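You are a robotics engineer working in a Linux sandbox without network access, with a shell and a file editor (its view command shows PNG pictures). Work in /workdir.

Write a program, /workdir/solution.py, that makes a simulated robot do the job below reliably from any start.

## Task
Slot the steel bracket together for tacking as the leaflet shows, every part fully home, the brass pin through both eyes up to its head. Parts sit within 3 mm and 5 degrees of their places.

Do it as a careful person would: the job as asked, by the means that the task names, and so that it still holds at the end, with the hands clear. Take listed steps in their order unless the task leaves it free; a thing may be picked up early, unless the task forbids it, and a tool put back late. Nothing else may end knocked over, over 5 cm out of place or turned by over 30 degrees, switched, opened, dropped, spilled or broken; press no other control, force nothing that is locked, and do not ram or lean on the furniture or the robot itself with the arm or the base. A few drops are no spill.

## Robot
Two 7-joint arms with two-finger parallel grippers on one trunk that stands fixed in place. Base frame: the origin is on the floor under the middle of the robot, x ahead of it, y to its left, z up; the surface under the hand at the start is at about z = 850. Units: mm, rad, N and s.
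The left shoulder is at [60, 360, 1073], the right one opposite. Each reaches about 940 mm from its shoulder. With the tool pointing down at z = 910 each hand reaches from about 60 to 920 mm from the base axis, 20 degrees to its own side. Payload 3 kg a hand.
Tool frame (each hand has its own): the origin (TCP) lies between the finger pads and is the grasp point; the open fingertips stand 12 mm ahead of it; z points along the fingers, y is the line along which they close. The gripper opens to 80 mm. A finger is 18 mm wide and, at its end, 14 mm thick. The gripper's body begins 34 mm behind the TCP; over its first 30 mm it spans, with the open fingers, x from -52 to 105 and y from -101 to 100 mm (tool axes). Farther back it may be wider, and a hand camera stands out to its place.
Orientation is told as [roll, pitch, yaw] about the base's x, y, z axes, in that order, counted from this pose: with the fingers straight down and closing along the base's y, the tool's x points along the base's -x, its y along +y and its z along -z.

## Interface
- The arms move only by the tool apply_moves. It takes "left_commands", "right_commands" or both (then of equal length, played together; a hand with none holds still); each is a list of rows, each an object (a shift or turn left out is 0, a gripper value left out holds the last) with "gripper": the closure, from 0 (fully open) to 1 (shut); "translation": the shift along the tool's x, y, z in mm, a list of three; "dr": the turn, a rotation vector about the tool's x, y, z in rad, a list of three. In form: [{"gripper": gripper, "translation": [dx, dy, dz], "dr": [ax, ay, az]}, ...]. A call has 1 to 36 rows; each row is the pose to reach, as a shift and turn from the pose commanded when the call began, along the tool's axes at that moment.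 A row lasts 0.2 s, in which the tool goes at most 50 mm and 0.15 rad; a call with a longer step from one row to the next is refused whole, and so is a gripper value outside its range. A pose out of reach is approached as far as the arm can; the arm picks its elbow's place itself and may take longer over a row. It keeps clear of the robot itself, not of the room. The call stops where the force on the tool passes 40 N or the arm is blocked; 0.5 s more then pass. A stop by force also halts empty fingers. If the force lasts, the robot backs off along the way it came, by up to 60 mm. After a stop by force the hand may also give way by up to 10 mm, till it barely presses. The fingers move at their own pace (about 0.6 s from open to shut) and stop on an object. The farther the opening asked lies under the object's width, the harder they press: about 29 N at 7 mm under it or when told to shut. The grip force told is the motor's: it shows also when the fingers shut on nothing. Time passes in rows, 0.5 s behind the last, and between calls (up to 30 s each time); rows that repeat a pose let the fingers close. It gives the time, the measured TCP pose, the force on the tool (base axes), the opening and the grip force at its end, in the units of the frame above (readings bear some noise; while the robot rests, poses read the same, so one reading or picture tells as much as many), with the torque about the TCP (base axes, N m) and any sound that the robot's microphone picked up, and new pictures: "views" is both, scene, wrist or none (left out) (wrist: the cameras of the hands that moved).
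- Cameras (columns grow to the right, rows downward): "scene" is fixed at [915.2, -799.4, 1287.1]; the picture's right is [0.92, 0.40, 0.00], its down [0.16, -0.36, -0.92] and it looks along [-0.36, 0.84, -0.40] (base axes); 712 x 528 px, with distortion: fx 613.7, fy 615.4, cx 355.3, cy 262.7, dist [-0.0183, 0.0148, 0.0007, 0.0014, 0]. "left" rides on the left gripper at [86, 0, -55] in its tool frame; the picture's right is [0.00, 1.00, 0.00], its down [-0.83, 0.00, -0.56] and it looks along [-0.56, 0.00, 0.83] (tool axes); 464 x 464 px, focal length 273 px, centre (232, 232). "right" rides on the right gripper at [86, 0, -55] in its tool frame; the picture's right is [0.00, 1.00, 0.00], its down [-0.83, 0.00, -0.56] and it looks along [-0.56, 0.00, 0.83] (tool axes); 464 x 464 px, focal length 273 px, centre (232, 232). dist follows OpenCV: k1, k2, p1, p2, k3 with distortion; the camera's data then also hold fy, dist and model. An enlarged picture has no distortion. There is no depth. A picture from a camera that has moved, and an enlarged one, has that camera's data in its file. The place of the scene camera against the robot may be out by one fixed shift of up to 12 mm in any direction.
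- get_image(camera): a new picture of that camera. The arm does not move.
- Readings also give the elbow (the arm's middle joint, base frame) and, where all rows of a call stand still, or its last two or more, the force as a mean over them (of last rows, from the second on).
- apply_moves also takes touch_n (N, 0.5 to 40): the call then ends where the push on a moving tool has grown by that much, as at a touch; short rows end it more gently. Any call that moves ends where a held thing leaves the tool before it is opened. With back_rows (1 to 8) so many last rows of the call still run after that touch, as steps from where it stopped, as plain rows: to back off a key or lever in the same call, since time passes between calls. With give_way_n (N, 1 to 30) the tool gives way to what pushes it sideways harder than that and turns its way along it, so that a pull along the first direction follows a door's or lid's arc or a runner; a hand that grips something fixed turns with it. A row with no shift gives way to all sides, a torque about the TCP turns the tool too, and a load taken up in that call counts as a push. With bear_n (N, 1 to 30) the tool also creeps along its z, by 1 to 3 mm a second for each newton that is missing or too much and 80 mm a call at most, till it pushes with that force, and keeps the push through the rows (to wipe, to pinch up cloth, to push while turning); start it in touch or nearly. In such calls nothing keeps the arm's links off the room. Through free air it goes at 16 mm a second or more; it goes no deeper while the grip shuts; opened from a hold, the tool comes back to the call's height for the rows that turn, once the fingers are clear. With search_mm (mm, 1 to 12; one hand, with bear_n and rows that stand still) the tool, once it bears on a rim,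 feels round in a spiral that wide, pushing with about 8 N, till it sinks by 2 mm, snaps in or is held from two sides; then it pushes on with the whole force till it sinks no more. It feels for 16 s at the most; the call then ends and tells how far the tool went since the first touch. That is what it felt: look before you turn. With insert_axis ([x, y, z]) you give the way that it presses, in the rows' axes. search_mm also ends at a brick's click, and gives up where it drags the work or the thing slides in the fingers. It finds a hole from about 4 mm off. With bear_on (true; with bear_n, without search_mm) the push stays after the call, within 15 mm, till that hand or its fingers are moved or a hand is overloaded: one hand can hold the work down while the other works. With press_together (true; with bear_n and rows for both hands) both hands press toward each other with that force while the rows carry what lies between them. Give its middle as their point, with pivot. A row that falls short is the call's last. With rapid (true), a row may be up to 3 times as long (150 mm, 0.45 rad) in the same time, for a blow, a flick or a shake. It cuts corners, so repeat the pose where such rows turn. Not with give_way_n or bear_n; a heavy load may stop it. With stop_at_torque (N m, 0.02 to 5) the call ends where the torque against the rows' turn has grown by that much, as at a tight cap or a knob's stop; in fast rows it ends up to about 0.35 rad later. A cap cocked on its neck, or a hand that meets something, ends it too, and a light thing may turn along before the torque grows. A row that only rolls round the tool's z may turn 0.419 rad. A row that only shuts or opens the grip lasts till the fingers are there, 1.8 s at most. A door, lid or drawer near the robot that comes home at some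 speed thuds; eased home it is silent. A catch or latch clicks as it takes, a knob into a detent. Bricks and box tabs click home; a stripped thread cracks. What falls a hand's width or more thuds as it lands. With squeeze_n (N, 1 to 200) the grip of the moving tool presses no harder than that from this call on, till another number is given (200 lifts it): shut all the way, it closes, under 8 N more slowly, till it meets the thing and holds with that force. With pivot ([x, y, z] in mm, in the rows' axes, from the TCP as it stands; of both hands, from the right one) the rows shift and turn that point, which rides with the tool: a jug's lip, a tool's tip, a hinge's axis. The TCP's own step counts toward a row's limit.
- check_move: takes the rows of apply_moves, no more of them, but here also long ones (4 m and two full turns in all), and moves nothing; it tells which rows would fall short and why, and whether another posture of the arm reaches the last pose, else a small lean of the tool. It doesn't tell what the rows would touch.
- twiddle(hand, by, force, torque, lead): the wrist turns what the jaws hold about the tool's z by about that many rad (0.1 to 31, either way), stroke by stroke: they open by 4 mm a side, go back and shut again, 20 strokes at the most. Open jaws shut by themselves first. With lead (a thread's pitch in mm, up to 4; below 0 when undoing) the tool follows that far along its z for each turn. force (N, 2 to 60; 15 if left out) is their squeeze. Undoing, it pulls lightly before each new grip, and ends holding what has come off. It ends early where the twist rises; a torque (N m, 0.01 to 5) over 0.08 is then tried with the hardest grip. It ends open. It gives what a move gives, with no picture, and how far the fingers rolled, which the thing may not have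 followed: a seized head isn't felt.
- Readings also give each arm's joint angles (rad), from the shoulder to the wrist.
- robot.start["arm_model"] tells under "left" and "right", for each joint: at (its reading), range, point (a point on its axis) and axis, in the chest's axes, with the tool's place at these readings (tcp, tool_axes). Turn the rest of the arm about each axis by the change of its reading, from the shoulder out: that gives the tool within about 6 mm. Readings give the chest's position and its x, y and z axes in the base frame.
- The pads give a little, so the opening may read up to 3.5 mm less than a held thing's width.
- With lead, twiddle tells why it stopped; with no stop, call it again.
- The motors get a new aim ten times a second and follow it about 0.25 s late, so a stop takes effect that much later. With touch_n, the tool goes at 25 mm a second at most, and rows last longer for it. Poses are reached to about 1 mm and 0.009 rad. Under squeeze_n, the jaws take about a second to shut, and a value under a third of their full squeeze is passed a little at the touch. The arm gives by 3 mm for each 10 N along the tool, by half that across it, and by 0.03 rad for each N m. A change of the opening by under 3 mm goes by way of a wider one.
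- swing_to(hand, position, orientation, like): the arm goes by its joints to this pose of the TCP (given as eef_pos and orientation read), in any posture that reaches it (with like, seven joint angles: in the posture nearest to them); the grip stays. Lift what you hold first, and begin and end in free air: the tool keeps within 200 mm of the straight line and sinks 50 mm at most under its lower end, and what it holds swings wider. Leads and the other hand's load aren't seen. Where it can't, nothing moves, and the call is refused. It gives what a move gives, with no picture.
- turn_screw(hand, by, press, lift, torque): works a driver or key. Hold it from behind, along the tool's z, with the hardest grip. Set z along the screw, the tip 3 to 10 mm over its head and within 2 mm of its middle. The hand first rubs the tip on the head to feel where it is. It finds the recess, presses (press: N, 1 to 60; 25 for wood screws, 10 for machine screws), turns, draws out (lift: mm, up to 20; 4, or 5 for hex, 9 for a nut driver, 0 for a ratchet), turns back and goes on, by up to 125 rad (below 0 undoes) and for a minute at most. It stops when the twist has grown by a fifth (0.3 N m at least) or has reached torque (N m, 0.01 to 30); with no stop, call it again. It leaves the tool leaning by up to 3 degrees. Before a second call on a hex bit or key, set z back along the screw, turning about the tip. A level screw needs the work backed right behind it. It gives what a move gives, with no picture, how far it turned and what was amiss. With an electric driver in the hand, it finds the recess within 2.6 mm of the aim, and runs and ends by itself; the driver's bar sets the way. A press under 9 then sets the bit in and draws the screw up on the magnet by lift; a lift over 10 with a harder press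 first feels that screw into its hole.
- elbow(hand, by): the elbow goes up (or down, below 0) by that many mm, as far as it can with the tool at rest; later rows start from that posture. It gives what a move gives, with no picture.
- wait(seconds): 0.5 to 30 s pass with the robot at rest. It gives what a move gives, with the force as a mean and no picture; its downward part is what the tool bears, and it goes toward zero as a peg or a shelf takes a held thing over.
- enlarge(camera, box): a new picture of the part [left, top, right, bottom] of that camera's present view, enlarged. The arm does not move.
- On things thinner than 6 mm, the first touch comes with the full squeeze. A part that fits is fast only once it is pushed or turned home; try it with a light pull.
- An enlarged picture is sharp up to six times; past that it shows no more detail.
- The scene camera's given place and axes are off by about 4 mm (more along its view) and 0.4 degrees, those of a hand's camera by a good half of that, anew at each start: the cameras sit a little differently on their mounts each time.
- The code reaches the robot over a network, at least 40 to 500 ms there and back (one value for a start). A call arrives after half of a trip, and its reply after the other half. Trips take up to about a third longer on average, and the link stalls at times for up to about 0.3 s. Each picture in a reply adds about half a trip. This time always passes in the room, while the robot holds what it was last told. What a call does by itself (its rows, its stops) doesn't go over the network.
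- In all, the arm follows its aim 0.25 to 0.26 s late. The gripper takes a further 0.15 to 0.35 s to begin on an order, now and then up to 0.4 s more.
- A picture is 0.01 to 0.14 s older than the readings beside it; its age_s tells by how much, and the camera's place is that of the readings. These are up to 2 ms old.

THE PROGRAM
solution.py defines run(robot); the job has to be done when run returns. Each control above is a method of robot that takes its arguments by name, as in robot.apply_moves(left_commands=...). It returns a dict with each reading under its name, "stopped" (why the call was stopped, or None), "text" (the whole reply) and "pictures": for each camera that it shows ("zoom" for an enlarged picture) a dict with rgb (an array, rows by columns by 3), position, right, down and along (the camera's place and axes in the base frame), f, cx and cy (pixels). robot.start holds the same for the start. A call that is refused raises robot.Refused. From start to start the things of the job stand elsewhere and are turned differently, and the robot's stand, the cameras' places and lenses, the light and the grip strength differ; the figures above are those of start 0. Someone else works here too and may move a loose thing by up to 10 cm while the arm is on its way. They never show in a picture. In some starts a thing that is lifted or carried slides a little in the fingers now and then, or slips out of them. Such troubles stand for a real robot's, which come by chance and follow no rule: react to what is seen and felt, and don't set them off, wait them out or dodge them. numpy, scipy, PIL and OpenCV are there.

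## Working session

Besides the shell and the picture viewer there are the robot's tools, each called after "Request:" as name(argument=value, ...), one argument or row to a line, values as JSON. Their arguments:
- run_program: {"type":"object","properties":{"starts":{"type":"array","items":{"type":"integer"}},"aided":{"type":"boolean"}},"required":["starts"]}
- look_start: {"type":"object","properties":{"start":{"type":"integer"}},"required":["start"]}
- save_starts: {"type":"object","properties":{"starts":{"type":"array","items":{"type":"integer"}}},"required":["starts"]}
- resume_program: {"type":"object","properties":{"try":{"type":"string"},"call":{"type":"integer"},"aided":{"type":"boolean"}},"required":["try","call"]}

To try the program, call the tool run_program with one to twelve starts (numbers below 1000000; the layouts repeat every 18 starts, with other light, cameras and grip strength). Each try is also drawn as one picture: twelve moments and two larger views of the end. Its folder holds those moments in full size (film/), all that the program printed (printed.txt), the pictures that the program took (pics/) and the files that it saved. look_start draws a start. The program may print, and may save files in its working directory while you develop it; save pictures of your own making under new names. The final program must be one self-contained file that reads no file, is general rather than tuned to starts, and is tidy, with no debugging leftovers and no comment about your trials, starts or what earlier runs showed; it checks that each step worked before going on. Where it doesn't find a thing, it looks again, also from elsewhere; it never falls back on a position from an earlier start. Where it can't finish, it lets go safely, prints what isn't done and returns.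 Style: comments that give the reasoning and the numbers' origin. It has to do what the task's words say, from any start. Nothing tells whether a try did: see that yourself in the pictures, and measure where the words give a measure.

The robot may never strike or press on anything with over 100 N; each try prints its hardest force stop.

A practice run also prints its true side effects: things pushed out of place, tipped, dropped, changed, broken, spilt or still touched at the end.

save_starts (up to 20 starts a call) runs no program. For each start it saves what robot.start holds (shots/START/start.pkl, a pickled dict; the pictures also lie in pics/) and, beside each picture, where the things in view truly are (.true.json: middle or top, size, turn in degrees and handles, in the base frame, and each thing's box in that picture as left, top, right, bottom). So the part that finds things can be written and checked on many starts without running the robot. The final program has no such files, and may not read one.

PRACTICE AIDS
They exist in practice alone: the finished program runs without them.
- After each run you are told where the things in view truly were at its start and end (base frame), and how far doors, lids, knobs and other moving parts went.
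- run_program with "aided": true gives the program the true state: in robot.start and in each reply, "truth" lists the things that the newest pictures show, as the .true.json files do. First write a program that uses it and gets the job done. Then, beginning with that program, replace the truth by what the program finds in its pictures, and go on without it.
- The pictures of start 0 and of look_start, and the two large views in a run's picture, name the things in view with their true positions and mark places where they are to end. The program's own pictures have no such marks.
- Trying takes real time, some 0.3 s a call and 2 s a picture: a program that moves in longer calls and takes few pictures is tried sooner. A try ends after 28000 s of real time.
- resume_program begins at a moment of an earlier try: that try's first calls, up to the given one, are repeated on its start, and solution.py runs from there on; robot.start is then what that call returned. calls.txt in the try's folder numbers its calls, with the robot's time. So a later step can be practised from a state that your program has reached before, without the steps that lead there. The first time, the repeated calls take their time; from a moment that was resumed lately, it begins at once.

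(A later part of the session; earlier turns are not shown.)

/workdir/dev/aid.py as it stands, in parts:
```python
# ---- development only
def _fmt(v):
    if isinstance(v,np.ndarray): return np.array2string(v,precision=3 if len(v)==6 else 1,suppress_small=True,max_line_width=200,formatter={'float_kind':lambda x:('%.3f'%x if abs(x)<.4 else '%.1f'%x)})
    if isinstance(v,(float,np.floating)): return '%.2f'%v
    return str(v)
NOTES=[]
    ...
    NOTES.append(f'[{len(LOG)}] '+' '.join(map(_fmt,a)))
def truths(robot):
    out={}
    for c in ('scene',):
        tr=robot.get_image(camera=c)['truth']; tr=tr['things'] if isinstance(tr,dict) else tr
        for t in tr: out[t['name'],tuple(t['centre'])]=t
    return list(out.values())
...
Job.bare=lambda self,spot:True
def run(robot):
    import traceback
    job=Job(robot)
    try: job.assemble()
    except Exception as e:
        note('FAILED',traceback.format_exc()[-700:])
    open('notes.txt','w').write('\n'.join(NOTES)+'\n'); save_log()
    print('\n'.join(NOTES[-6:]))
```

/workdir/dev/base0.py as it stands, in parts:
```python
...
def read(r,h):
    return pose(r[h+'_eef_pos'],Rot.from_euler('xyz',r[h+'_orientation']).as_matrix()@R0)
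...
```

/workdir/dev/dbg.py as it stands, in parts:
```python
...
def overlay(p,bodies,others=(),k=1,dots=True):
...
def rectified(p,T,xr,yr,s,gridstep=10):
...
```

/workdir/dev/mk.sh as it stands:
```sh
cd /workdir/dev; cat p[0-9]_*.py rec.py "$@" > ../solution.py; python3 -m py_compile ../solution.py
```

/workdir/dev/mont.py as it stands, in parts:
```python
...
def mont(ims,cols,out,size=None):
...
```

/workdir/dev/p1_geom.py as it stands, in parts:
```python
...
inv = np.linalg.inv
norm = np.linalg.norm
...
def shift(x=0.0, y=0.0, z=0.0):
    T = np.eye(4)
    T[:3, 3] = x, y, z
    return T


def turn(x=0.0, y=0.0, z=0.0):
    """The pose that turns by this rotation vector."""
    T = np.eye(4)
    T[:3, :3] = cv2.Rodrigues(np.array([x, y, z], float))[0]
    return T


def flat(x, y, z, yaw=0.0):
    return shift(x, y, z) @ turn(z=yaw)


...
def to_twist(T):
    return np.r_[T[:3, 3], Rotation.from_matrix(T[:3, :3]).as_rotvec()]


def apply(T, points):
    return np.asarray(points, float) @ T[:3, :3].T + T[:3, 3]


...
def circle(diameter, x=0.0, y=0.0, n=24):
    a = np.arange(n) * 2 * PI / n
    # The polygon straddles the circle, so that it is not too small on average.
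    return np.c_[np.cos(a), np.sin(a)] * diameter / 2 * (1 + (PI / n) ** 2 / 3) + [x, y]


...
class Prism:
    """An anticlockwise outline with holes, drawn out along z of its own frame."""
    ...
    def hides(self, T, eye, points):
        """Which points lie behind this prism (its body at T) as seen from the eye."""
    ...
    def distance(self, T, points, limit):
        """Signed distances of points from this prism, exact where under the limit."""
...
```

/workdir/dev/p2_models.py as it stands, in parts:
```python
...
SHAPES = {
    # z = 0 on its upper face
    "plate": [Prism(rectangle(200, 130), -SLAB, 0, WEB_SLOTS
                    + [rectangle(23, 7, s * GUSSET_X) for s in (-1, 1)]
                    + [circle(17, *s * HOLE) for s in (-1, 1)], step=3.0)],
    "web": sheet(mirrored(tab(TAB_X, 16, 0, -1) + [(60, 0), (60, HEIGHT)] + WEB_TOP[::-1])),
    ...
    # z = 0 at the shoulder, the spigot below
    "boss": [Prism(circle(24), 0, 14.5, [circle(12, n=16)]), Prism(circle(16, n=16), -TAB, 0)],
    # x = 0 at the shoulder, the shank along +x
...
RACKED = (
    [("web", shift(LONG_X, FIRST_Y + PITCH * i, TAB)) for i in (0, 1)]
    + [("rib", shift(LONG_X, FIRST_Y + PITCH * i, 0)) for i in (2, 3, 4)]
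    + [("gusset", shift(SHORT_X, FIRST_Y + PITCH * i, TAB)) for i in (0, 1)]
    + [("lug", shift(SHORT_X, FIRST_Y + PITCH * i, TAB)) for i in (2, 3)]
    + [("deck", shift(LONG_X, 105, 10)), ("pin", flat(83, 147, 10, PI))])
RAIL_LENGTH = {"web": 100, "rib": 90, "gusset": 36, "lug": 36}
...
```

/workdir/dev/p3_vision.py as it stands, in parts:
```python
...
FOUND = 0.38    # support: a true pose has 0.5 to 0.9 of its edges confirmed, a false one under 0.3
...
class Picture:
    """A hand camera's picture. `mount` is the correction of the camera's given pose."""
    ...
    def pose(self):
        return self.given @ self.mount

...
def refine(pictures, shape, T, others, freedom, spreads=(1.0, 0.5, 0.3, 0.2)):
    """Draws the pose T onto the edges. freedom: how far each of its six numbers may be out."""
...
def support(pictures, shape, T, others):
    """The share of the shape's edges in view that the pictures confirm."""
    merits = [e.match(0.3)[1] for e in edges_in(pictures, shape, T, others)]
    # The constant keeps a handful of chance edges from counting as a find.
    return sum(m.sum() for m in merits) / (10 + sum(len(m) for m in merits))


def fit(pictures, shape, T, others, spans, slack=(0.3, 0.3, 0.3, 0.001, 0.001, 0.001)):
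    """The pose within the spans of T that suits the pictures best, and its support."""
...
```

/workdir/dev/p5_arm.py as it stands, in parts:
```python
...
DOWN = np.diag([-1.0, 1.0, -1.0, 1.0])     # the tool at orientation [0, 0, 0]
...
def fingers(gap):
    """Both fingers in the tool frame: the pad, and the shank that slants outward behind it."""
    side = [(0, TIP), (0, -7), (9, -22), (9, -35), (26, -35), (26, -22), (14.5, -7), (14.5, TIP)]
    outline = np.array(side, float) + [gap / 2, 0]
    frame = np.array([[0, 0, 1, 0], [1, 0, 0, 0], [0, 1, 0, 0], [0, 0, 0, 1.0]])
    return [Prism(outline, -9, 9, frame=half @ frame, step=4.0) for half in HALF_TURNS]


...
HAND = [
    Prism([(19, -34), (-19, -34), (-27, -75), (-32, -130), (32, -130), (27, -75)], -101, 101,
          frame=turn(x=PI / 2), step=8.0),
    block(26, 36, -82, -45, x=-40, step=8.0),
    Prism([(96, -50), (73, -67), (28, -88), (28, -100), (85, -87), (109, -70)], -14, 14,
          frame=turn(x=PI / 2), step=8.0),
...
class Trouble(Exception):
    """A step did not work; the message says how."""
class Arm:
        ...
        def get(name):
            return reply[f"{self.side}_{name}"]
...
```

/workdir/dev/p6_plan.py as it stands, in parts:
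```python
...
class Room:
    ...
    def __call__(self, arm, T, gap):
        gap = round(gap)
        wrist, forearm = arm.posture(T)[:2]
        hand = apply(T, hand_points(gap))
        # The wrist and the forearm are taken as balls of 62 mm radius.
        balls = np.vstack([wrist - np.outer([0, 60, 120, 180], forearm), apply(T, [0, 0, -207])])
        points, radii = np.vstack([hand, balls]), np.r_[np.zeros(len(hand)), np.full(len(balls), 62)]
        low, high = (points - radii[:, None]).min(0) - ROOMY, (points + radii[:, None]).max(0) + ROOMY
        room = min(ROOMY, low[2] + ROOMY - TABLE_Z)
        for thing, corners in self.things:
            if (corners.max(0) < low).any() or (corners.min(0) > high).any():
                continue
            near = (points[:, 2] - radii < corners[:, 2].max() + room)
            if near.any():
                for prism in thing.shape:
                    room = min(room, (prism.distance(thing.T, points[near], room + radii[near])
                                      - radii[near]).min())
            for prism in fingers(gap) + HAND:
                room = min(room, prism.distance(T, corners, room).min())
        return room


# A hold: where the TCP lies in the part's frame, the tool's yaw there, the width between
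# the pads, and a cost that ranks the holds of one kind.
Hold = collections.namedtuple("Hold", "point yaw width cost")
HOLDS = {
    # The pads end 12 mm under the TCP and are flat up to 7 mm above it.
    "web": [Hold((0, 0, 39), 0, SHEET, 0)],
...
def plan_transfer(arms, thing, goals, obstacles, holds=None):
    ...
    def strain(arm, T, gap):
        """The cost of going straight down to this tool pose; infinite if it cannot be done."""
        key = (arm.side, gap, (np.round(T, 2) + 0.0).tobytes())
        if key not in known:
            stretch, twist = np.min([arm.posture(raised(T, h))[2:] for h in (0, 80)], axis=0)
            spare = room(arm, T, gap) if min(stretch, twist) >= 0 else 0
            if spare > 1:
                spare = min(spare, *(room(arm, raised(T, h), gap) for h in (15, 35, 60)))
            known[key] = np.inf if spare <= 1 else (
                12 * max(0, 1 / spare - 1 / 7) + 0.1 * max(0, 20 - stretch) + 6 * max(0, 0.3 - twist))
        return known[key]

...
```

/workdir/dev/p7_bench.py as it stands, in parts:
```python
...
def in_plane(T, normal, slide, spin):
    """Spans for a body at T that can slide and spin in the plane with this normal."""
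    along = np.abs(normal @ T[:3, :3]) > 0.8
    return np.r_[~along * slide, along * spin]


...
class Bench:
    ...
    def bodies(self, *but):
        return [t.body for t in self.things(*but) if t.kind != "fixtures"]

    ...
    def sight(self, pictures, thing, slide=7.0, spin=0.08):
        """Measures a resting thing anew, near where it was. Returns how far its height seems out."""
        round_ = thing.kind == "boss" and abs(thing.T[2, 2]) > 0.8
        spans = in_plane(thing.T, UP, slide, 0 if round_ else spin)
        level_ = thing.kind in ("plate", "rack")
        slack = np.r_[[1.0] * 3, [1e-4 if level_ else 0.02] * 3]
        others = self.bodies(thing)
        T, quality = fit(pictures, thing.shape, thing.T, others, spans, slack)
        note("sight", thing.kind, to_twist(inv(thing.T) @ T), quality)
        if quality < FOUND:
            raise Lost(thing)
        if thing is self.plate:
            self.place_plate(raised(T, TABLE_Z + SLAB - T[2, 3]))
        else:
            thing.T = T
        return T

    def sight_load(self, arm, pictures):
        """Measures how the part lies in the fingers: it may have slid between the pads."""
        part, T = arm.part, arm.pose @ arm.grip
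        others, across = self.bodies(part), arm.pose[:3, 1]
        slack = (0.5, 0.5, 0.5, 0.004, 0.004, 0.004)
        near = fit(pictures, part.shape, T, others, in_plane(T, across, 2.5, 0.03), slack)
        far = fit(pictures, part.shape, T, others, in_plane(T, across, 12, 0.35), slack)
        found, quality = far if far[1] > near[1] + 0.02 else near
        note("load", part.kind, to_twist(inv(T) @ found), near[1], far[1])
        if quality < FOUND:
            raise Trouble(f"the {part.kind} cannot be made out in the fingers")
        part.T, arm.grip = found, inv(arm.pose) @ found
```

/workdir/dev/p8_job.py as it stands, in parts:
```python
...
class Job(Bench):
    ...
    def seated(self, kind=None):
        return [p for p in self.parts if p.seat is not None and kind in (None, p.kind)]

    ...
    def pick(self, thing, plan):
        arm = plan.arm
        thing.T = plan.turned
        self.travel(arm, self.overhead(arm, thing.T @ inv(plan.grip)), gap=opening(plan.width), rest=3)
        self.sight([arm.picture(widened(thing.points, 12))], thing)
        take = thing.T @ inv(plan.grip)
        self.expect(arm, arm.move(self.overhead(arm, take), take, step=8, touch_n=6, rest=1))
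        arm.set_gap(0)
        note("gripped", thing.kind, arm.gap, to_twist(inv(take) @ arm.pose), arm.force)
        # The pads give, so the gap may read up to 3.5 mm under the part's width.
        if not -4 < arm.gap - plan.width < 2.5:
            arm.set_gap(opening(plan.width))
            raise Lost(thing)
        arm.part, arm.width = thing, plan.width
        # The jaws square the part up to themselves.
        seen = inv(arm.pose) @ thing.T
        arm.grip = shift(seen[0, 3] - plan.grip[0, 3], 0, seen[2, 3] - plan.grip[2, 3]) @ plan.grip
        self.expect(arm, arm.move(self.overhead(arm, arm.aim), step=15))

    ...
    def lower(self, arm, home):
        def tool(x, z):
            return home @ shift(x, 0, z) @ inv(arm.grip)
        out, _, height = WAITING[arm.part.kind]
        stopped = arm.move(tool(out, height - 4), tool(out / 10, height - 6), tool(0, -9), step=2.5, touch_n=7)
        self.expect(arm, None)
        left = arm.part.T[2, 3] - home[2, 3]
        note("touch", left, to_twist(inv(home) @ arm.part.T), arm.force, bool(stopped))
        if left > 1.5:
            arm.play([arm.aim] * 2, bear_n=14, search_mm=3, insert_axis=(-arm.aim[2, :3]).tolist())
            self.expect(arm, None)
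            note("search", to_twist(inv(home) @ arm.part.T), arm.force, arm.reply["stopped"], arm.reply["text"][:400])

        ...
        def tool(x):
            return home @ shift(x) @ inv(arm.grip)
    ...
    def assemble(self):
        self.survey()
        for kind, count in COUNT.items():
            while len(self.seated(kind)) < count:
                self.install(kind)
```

View /workdir/runs/011_start3/film.png

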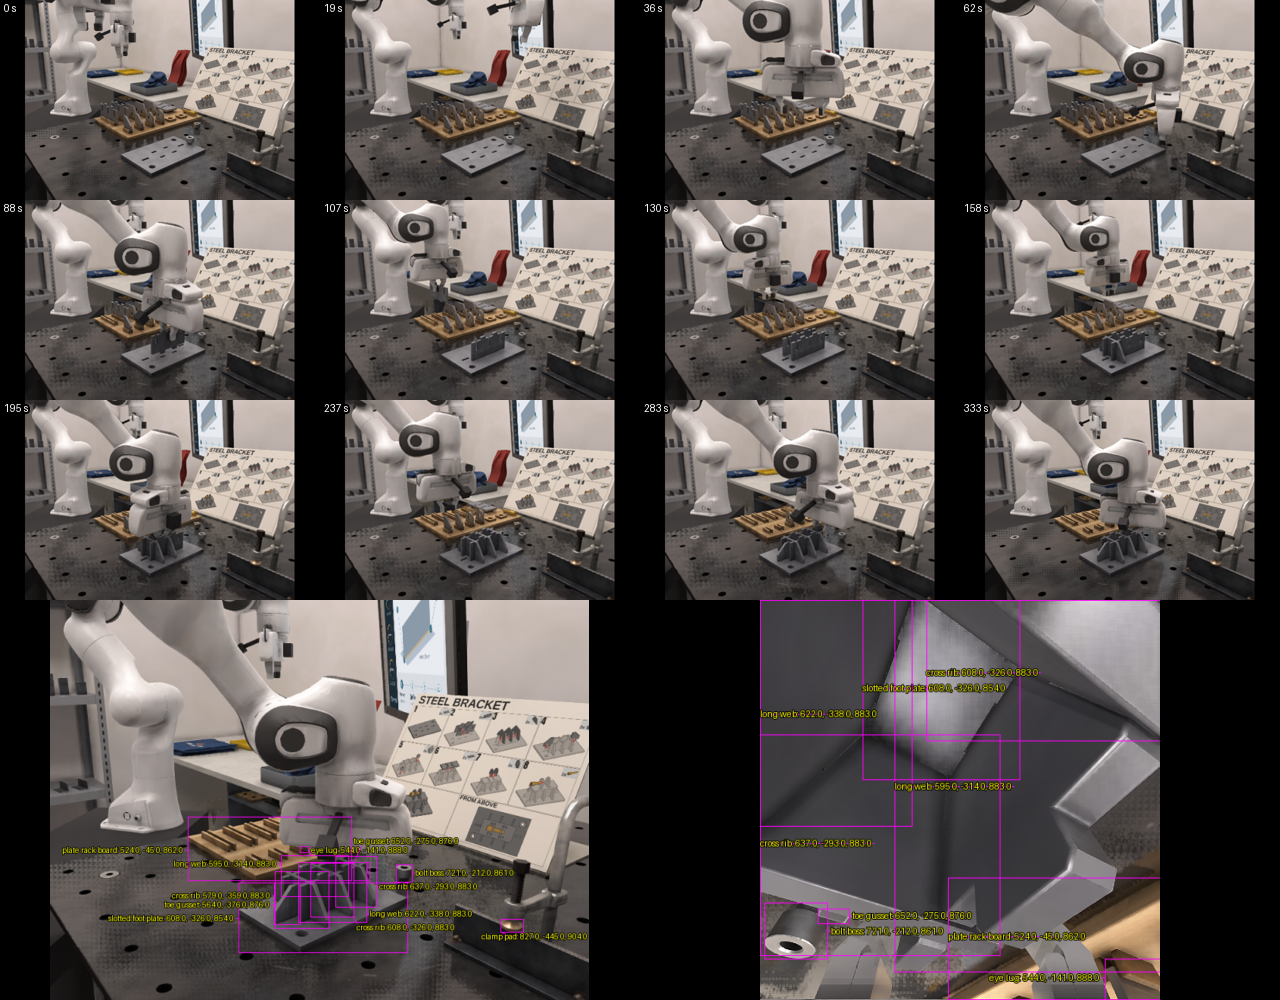

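```bash
cd /workdir; cat dev/dbg.py dev/mont.py; python3 -c "
import json,glob
f=glob.glob('shots/3/pics/*scene*.true.json')[0]; print(open(f).read()[:900])"; ls runs/011_start3 runs/011_start3/pics | head -30; python3 dev/mont.py runs/011_start3 "[10,11,13,15,17,19,29,31,33,53,55,57]" 4 "(400,400)"
```

```text
import pickle,sys,glob
import numpy as np
np.set_printoptions(precision=3,suppress=True,linewidth=170)
for f in sorted(glob.glob('/workdir/dev/p[0-9]_*.py')): exec(compile(open(f).read(),f,'exec'))
from mont import mont
def overlay(p,bodies,others=(),k=1,dots=True):
    im=cv2.resize(p.rgb,None,fx=k,fy=k,interpolation=cv2.INTER_CUBIC) if k!=1 else p.rgb.copy()
    for i,(sh,T) in enumerate(bodies):
        e=Edges(p,sh,T,list(others)+[b for j,b in enumerate(bodies) if j!=i])
        if len(e.points)<1: continue
        d,m=e.match(.25)
        for uv,mm in zip(e.uv,m):
            cv2.circle(im,tuple(int(v) for v in np.round((uv*k-.5)*16)),14,(0,255,0) if mm>.4 else (255,0,0),-1,cv2.LINE_AA,4)
    return im
def rectified(p,T,xr,yr,s,gridstep=10):
    xs=np.arange(xr[0],xr[1],1/s); ys=np.arange(yr[1],yr[0],-1/s)
    X,Y=np.meshgrid(xs,ys); uv=p.project(apply(T,np.stack([X,Y,0*X],-1)))
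    im=p.sample(uv,p.rgb).copy(); g=im.copy()
    for x in np.arange(np.ceil(xr[0]/gridstep)*gridstep,xr[1],gridstep):
        u=int(round((x-xr[0])*s)); cv2.line(g,(u,0),(u,9999),(0,255,255)); cv2.putText(im,'%d'%x,(u+1,10),0,.33,(255,255,0))
    for y in np.arange(np.ceil(yr[0]/gridstep)*gridstep,yr[1],gridstep):
        v=int(round((yr[1]-y)*s)); cv2.line(g,(0,v),(9999,v),(0,255,255)); cv2.putText(im,'%d'%y,(1,v-1),0,.33,(255,255,0))
    return (im*.8+g*.2).astype(np.uint8)
import cv2,numpy as np,pickle,sys
def mont(ims,cols,out,size=None):
    if size: ims=[cv2.resize(i,size,interpolation=cv2.INTER_AREA) for i in ims]
    h=max(i.shape[0] for i in ims); w=max(i.shape[1] for i in ims)
    rows=(len(ims)+cols-1)//cols
    M=np.zeros((rows*h,cols*w,3),np.uint8)
    for k,i in enumerate(ims):
        if i.ndim==2: i=np.dstack([i]*3)
        M[k//cols*h:k//cols*h+i.shape[0],k%cols*w:k%cols*w+i.shape[1]]=i
    cv2.imwrite(out,M[...,::-1])
if __name__=='__main__':
    L=pickle.load(open(sys.argv[1]+'/log.pkl','rb'))
    idx=eval(sys.argv[2]); cols=int(sys.argv[3])
    sz=eval(sys.argv[4]) if len(sys.argv)>4 else None
    ims=[]
    for i in idx:
        im=L[i]['rgb'].copy(); cv2.putText(im,f"{i} {L[i]['tag']}",(5,20),0,.6,(255,255,0),1); ims.append(im)
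    mont(ims,cols,'/workdir/pics/v.png',sz)
{"time_s": 0.0, "things": [{"name": "slotted foot plate", "centre": [613.0, -326.0, 854.0], "size": [200.0, 130.0, 8.0], "yaw": -132.0, "tilt": 0, "foot_top_z": [850.0, 858.0], "box": [253, 359, 477, 465]}, {"name": "long web", "centre": [391.0, -118.0, 894.0], "size": [120.0, 6.0, 65.0], "yaw": -44.0, "tilt": 0, "foot_top_z": [862.0, 927.0], "box": [198, 272, 246, 329]}, {"name": "toe gusset", "centre": [482.0, -206.0, 888.0], "size": [40.0, 6.0, 52.0], "yaw": -44.0, "tilt": 0, "foot_top_z": [862.0, 913.0], "box": [260, 305, 282, 351]}, {"name": "eye lug", "centre": [544.0, -140.0, 888.0], "size": [40.0, 6.0, 52.0], "yaw": -44.0, "tilt": 0, "foot_top_z": [862.0, 913.0], "box": [318, 295, 341, 332]}, {"name": "bolt boss", "centre": [683.0, -265.0, 869.0], "size": [24.0, 24.0, 22.0], "yaw": -160.0, "tilt": 0, "foot_top_z": [858.0, 879.0], "box": [425, 358, 446, 383]}, {"name": "long web",
runs/011_start3:
calls.txt
film
film.png
log.pkl
notes.txt
pics
printed.txt
solution.py

runs/011_start3/pics:
000_left.json
000_left.png
000_right.json
000_right.png
000_scene.json
000_scene.png
003_left.json
003_left.png
006_left.json
006_left.png
010_right.json
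010_right.png
012_right.json
012_right.png
015_right.json
015_right.png
017_scene.json
017_scene.png
019_zoom.json
```

View /workdir/pics/v.png

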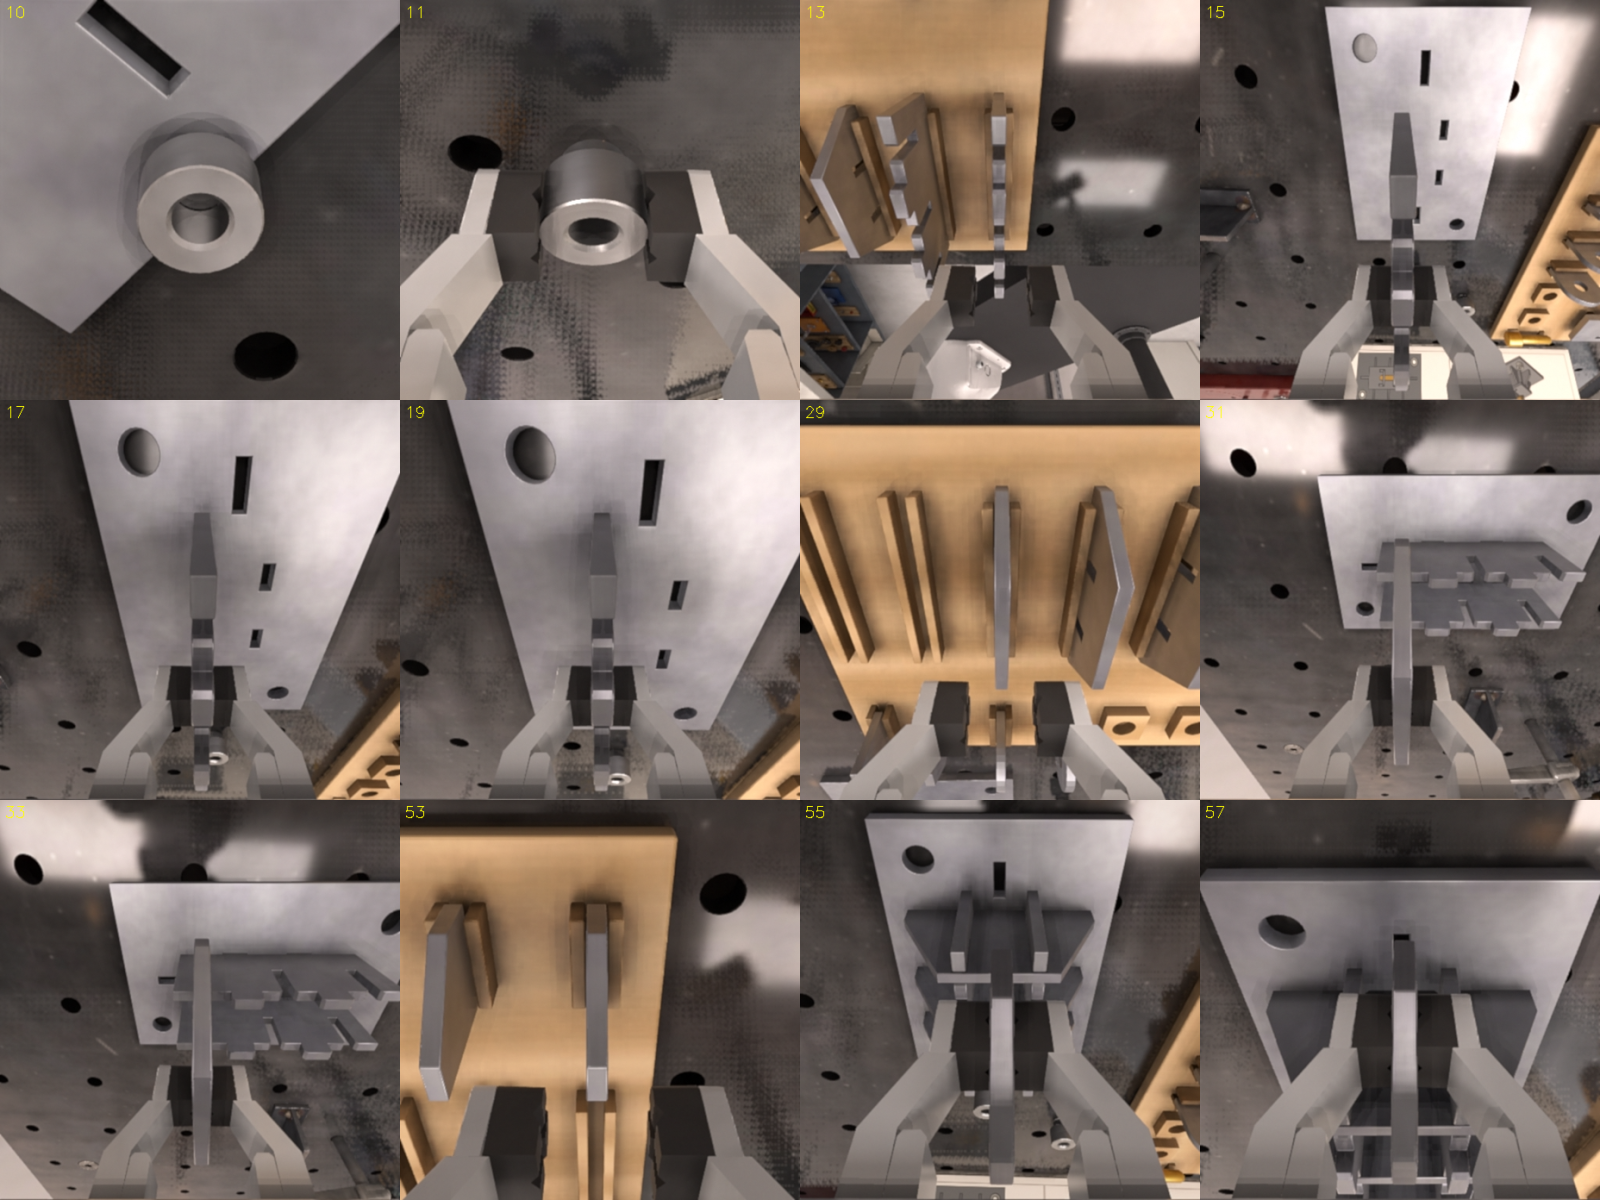

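```bash
cd /workdir; cat > dev/rec.py <<'EOF'
# ---- development only: records every picture and every fit
import pickle as _pk
LOG=[]; TAG=['']; FITS=[]
_old_picture=Arm.picture
def _picture(self,points=None):
    p=_old_picture(self,points)
    g=p.given; p.index=len(LOG)
    LOG.append(dict(rgb=p.rgb,position=g[:3,3],right=g[:3,0],down=g[:3,1],along=g[:3,2],f=p.f,cx=p.centre[0],cy=p.centre[1],T=p.tool,gap=self.gap,cam=self.side,tag=TAG[0],mount=self.mount.copy(),lens=self.lens,
        things=[(t.kind,t.T.copy(),t is self.part) for t in JOB[0].things()] if JOB else []))
    return p
Arm.picture=_picture
JOB=[]
def save_log(): _pk.dump(LOG,open('log.pkl','wb'))
EOF
cat >> dev/dbg.py <<'EOF'
def load(run):
    import glob
    d=glob.glob('/workdir/runs/%03d_*'%run)[0]
    return pickle.load(open(d+'/log.pkl','rb'))
def pic(L,i,mount=None):
    d=L[i]; p=Picture(d,d['mount'] if mount is None else mount); p.tool=d['T']; p.blockers=[(fingers(round(d['gap']))+HAND[:1],d['T'])]
    return p
def note(*a): print(*a)
EOF
cat > dev/b1.py <<'EOF'
from dbg import *
L=load(11)
ims=[]
p=pic(L,10); T=shift(683,-265,865.5)
T,q=fit([p],SHAPES['boss'],T,[],(3,3,0,0,0,0),(1,1,.01,1e-4,1e-4,1e-4)); print(T[:3,3],q)
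ims.append(overlay(p,[(SHAPES['boss'],T)],k=1))
print(p.rgb.shape)
ims.append(rectified(p,T@shift(z=14.5),(-16,16),(-16,16),24,2))
p=pic(L,11); T=p.tool@inv(flat(0,0,14,0)@DOWN)
ims.append(overlay(p,[(SHAPES['boss'],T)],k=1))
ims.append(rectified(p,T@shift(z=14.5),(-16,16),(-16,16),24,2))
mont(ims,2,'/workdir/pics/v.png',(760,760))
EOF
cd dev; python3 b1.py
```

```text
[ 681.744 -264.9    865.5  ] 0.5609415764821178
(464, 464, 3)
```

View /workdir/pics/v.png

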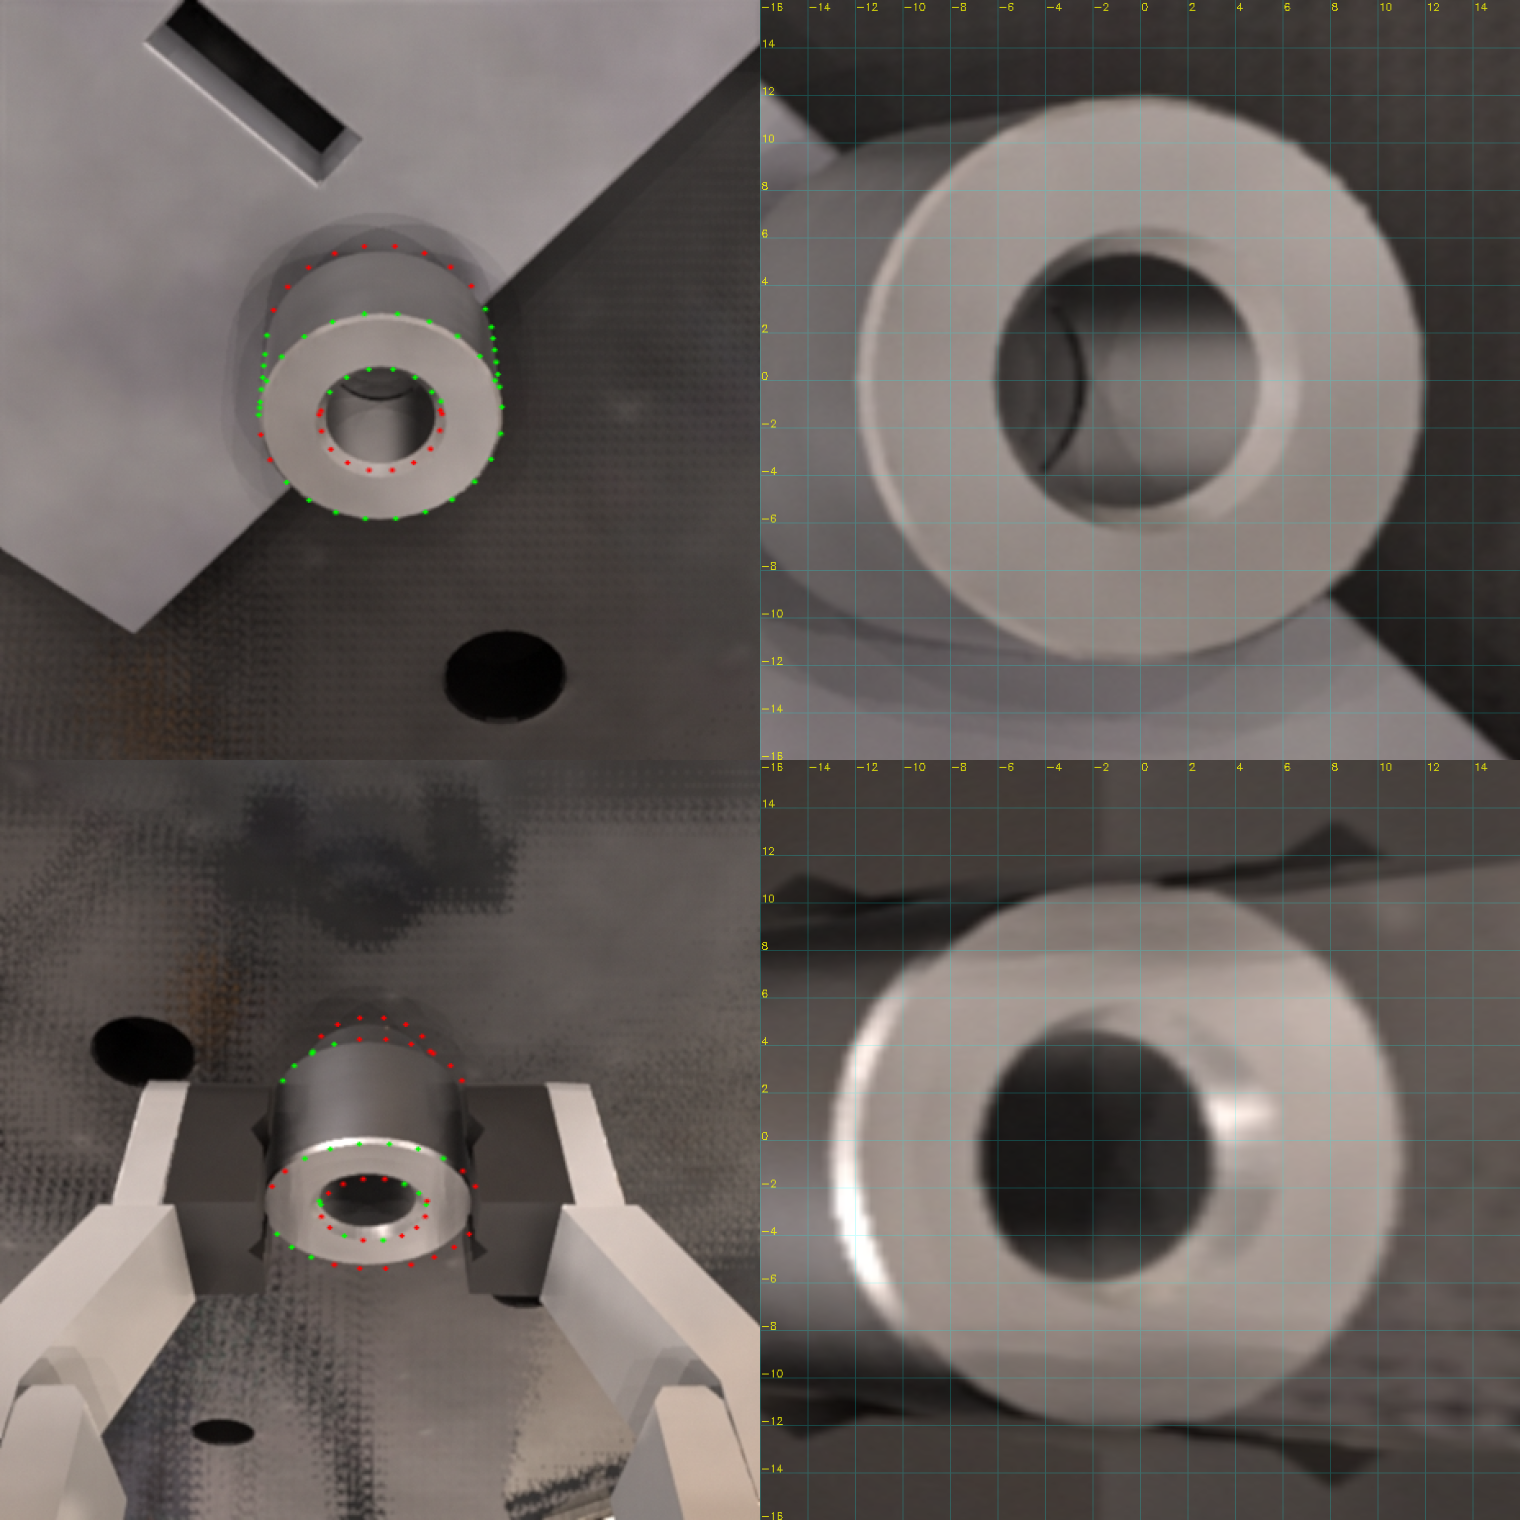

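```bash
cd /workdir/dev; python3 - <<'EOF'
import re
s=open('p2_models.py').read()
s=s.replace('Prism(circle(24), 0, 14.5, [circle(12, n=16)])','Prism(circle(24), 0, 13.5, [circle(11, n=16)])')
open('p2_models.py','w').write(s)
EOF
cat > b2.py <<'EOF'
from dbg import *
L=load(11)
R=flat(678,10,862,np.radians(-44))@shift(-71.5,-147)
ims=[]
for i,k,gone in ((13,1,[]),(29,3,[0,1]),(53,6,[0,1,2,3,4])):
    p=pic(L,i)
    parts=[(SHAPES[kk],R@t) for j,(kk,t) in enumerate(RACKED) if j not in gone]
    Rr,q=fit([p],SHAPES['rack'],R,parts,(4,4,0,0,0,.02),(1,1,1,1e-4,1e-4,1e-4)); print(i,'rack',to_twist(inv(R)@Rr),q)
    for j,(kk,t) in enumerate(RACKED):
        if j in gone: continue
        others=[(SHAPES['rack'],Rr)]+[(SHAPES[k2],Rr@t2) for j2,(k2,t2) in enumerate(RACKED) if j2!=j and j2 not in gone]
        T,q=fit([p],SHAPES[kk],Rr@t,others,(3,1,0,0,0,0),(1,1,1e-3,.02,1e-4,.01))
        if q>.3: print('   ',j,kk,to_twist(inv(Rr@t)@T),round(q,2))
    ims.append(overlay(p,[(SHAPES[kk],Rr@t) for j,(kk,t) in enumerate(RACKED) if j not in gone]+[(SHAPES['rack'],Rr)],k=2))
mont(ims[:3],3,'/workdir/pics/v.png',(660,660))
EOF
python3 b2.py
```

```text
13 rack [-0.517 -0.023  0.463 -0.     0.    -0.002] 0.5455049160015165
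    0 web [-0.364  0.059 -0.     0.002 -0.    -0.   ] 0.69
    1 web [-0.755 -0.027  0.     0.005 -0.    -0.001] 0.54
    2 rib [-0.464  0.13   0.001  0.015 -0.    -0.008] 0.76
    3 rib [ 0.03  -0.232  0.     0.001 -0.    -0.002] 0.53
29 rack [-0.606 -0.36   0.401 -0.     0.    -0.003] 0.5322320730224411
    2 rib [-0.812 -0.033  0.     0.     0.    -0.001] 0.82
    3 rib [-0.808 -0.182 -0.     0.004  0.     0.008] 0.75
    4 rib [-0.909 -0.38   0.     0.008  0.     0.009] 0.66
    5 gusset [-1.016  0.729 -0.     0.    -0.     0.002] 0.49
    7 lug [-0.843 -0.169  0.     0.003 -0.    -0.007] 0.77
53 rack [-0.726 -0.131  0.383  0.     0.    -0.003] 0.6081541499373168
    5 gusset [-0.439 -0.141 -0.     0.001  0.    -0.001] 0.8
    6 gusset [-0.449  0.009 -0.     0.008  0.    -0.012] 0.7
```

View /workdir/pics/v.png

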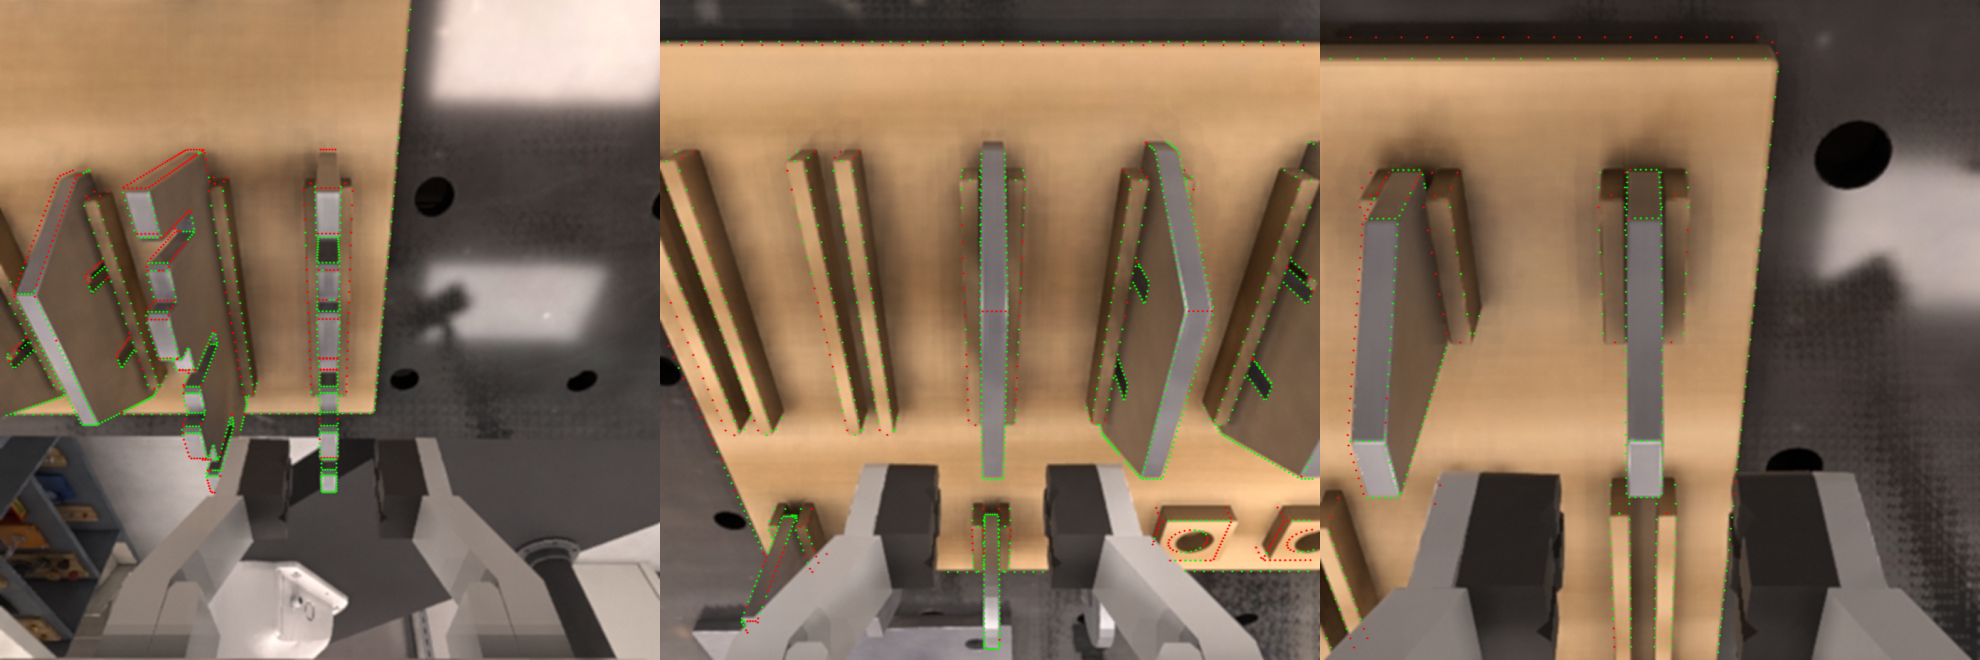

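```bash
cd /workdir/dev; python3 - <<'EOF'
s=open('p6_plan.py').read()
s=s.replace('''                room = min(room, prism.distance(T, corners, room).min())
        return room
''','''                room = min(room, prism.distance(T, corners, room).min())
        return room

    def blinds(self, arm, T):
        """Whether something stands between the hand's camera and its TCP."""
        eye = (T @ arm.lens)[:3, 3]
        return any(prism.hides(thing.T, eye, T[None, :3, 3])[0] for thing, corners in self.things
                   if corners[:, 2].max() > T[2, 3] for prism in thing.shape)
''')
s=s.replace('''                12 * max(0, 1 / spare - 1 / 7) + 0.1 * max(0, 20 - stretch) + 6 * max(0, 0.3 - twist))''',
'''                12 * max(0, 1 / spare - 1 / 7) + 0.1 * max(0, 20 - stretch) + 6 * max(0, 0.3 - twist)
                + 20 * room.blinds(arm, T))''')
open('p6_plan.py','w').write(s)
s=open('p7_bench.py').read()
a=s.index('        level_ = thing.kind in'); b=s.index('        others = self.bodies(thing)')
s=s[:a]+'''        # From one picture, height and pitch are known better beforehand than they can be seen.
        if thing is self.plate:
            slack = (1, 1, 1, 1e-4, 1e-4, 1e-4)
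        elif thing.kind in RAIL_LENGTH:     # it may lean between its rails
            slack = (1, 1, 0.03, 0.03, 1e-4, 1e-4)
        else:
            slack = (0.03, 0.03, 0.03, 0.002, 0.002, 0.002)
'''+s[b:]
a=s.index('        slack = (0.5, 0.5, 0.5, 0.004'); 
s=s[:a]+'''        sure = in_plane(T, across, 0.25, 0.002)
        slack = np.where(sure > 0, sure, (0.5, 0.5, 0.5, 0.004, 0.004, 0.004))
        found = refine(pictures, part.shape, T, others, slack)
        quality = support(pictures, part.shape, found, others)
        far = fit(pictures, part.shape, T, others, in_plane(T, across, 6, 0.1), slack)
        note("load", part.kind, to_twist(inv(T) @ found), quality, "far", to_twist(inv(T) @ far[0]), far[1])
        if quality < FOUND:
            raise Trouble(f"the {part.kind} cannot be made out in the fingers")
        part.T, arm.grip = found, inv(arm.pose) @ found
'''
open('p7_bench.py','w').write(s)
s=open('p8_job.py').read()
s=s.replace('if left > 1.5:','if left > 2.5:')
s=s.replace(''', arm.reply["stopped"], arm.reply["text"][:400])''',''', str(arm.reply["stopped"])[:90])''')
s=s.replace('''        seen = inv(arm.pose) @ thing.T
        arm.grip = shift(seen[0, 3] - plan.grip[0, 3], 0, seen[2, 3] - plan.grip[2, 3]) @ plan.grip
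''','''        x, _, z, _, pitch, _ = to_twist(inv(arm.pose) @ thing.T @ inv(plan.grip))
        arm.grip = shift(x, 0, z) @ turn(y=pitch) @ plan.grip
''')
open('p8_job.py','w').write(s)
EOF
cat > rec.py <<'EOF'
# ---- development only: records every picture
import pickle as _pk
LOG=[]; TAG=['']; JOB=[]; LAST=[None]; NOTES=[]
def _fmt(v):
    if isinstance(v,np.ndarray): return np.array2string(v,max_line_width=200,formatter={'float_kind':lambda x:('%.3f'%x if abs(x)<.1 else '%.1f'%x)})
    if isinstance(v,(float,np.floating)): return '%.2f'%v
    return str(v)
def note(*a):
    NOTES.append(f'[{len(LOG)-1}] '+' '.join(map(_fmt,a)))
class Proxy:
    def __init__(s,r): s._r=r
    def __getattr__(s,n):
        v=getattr(s._r,n)
        if not callable(v) or isinstance(v,type): return v
        def f(**k):
            LAST[0]=v(**k); return LAST[0]
        return f
CENTRE={'web':(0,0,25),'rib':(0,0,25),'gusset':(1,0,18.25),'lug':(0,0,18.25),'deck':(0,0,4),'boss':(0,0,3.25),'pin':(11.5,0,0),'plate':(0,0,-4)}
_old_picture=Arm.picture
def _picture(self,points=None):
    p=_old_picture(self,points)
    g=p.given; p.index=len(LOG)
    tr=(LAST[0] or {}).get('truth'); tr=tr['things'] if isinstance(tr,dict) else tr
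    LOG.append(dict(rgb=p.rgb,position=g[:3,3],right=g[:3,0],down=g[:3,1],along=g[:3,2],f=p.f,cx=p.centre[0],cy=p.centre[1],T=p.tool,gap=self.gap,cam=self.side,tag=TAG[0],mount=self.mount.copy(),lens=self.lens,
        things=[(t.kind,t.T.copy(),t is self.part) for t in JOB[0].things()] if JOB else [],truth=tr,time=(LAST[0] or {}).get('time_s')))
    if tr and self.part:
        c=apply(self.part.T,CENTRE[self.part.kind]); ts=[t for t in tr if self.part.kind in t['name']]
        if ts:
            t=min(ts,key=lambda t:norm(c-t['centre'])); e=(np.array(t['centre'])-c)@self.pose[:3,:3]
            if norm(e)>1.5 or (t['tilt']>1 and self.part.kind!='pin'): note('   TRUE in tool frame',e,'tilt',t['tilt'])
    return p
Arm.picture=_picture
def save_log():
    open('notes.txt','w').write('\n'.join(NOTES)+'\n'); _pk.dump(LOG,open('log.pkl','wb'))
EOF
python3 - <<'EOF'
s=open('aid.py').read()
a=s.index('def _fmt'); b=s.index('def truths')
s=s[:a]+s[b:]
s=s.replace("shift(-71.5,-147)","shift(-72.5,-147)")
a=s.index('def run(')
s=s[:a]+'''def run(robot):
    import traceback,time
    t0=time.time(); job=Job(Proxy(robot)); JOB[:]=[job]
    try: job.assemble()
    except Exception as e:
        note('FAILED',traceback.format_exc()[-900:]); print('FAILED',len(job.seated()),repr(e))
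    else: print('done')
    save_log(); print('real',round(time.time()-t0),'cpu',round(time.process_time()))
'''
open('aid.py','w').write(s)
EOF
sh mk.sh aid.py
```

```text
(no output)
```

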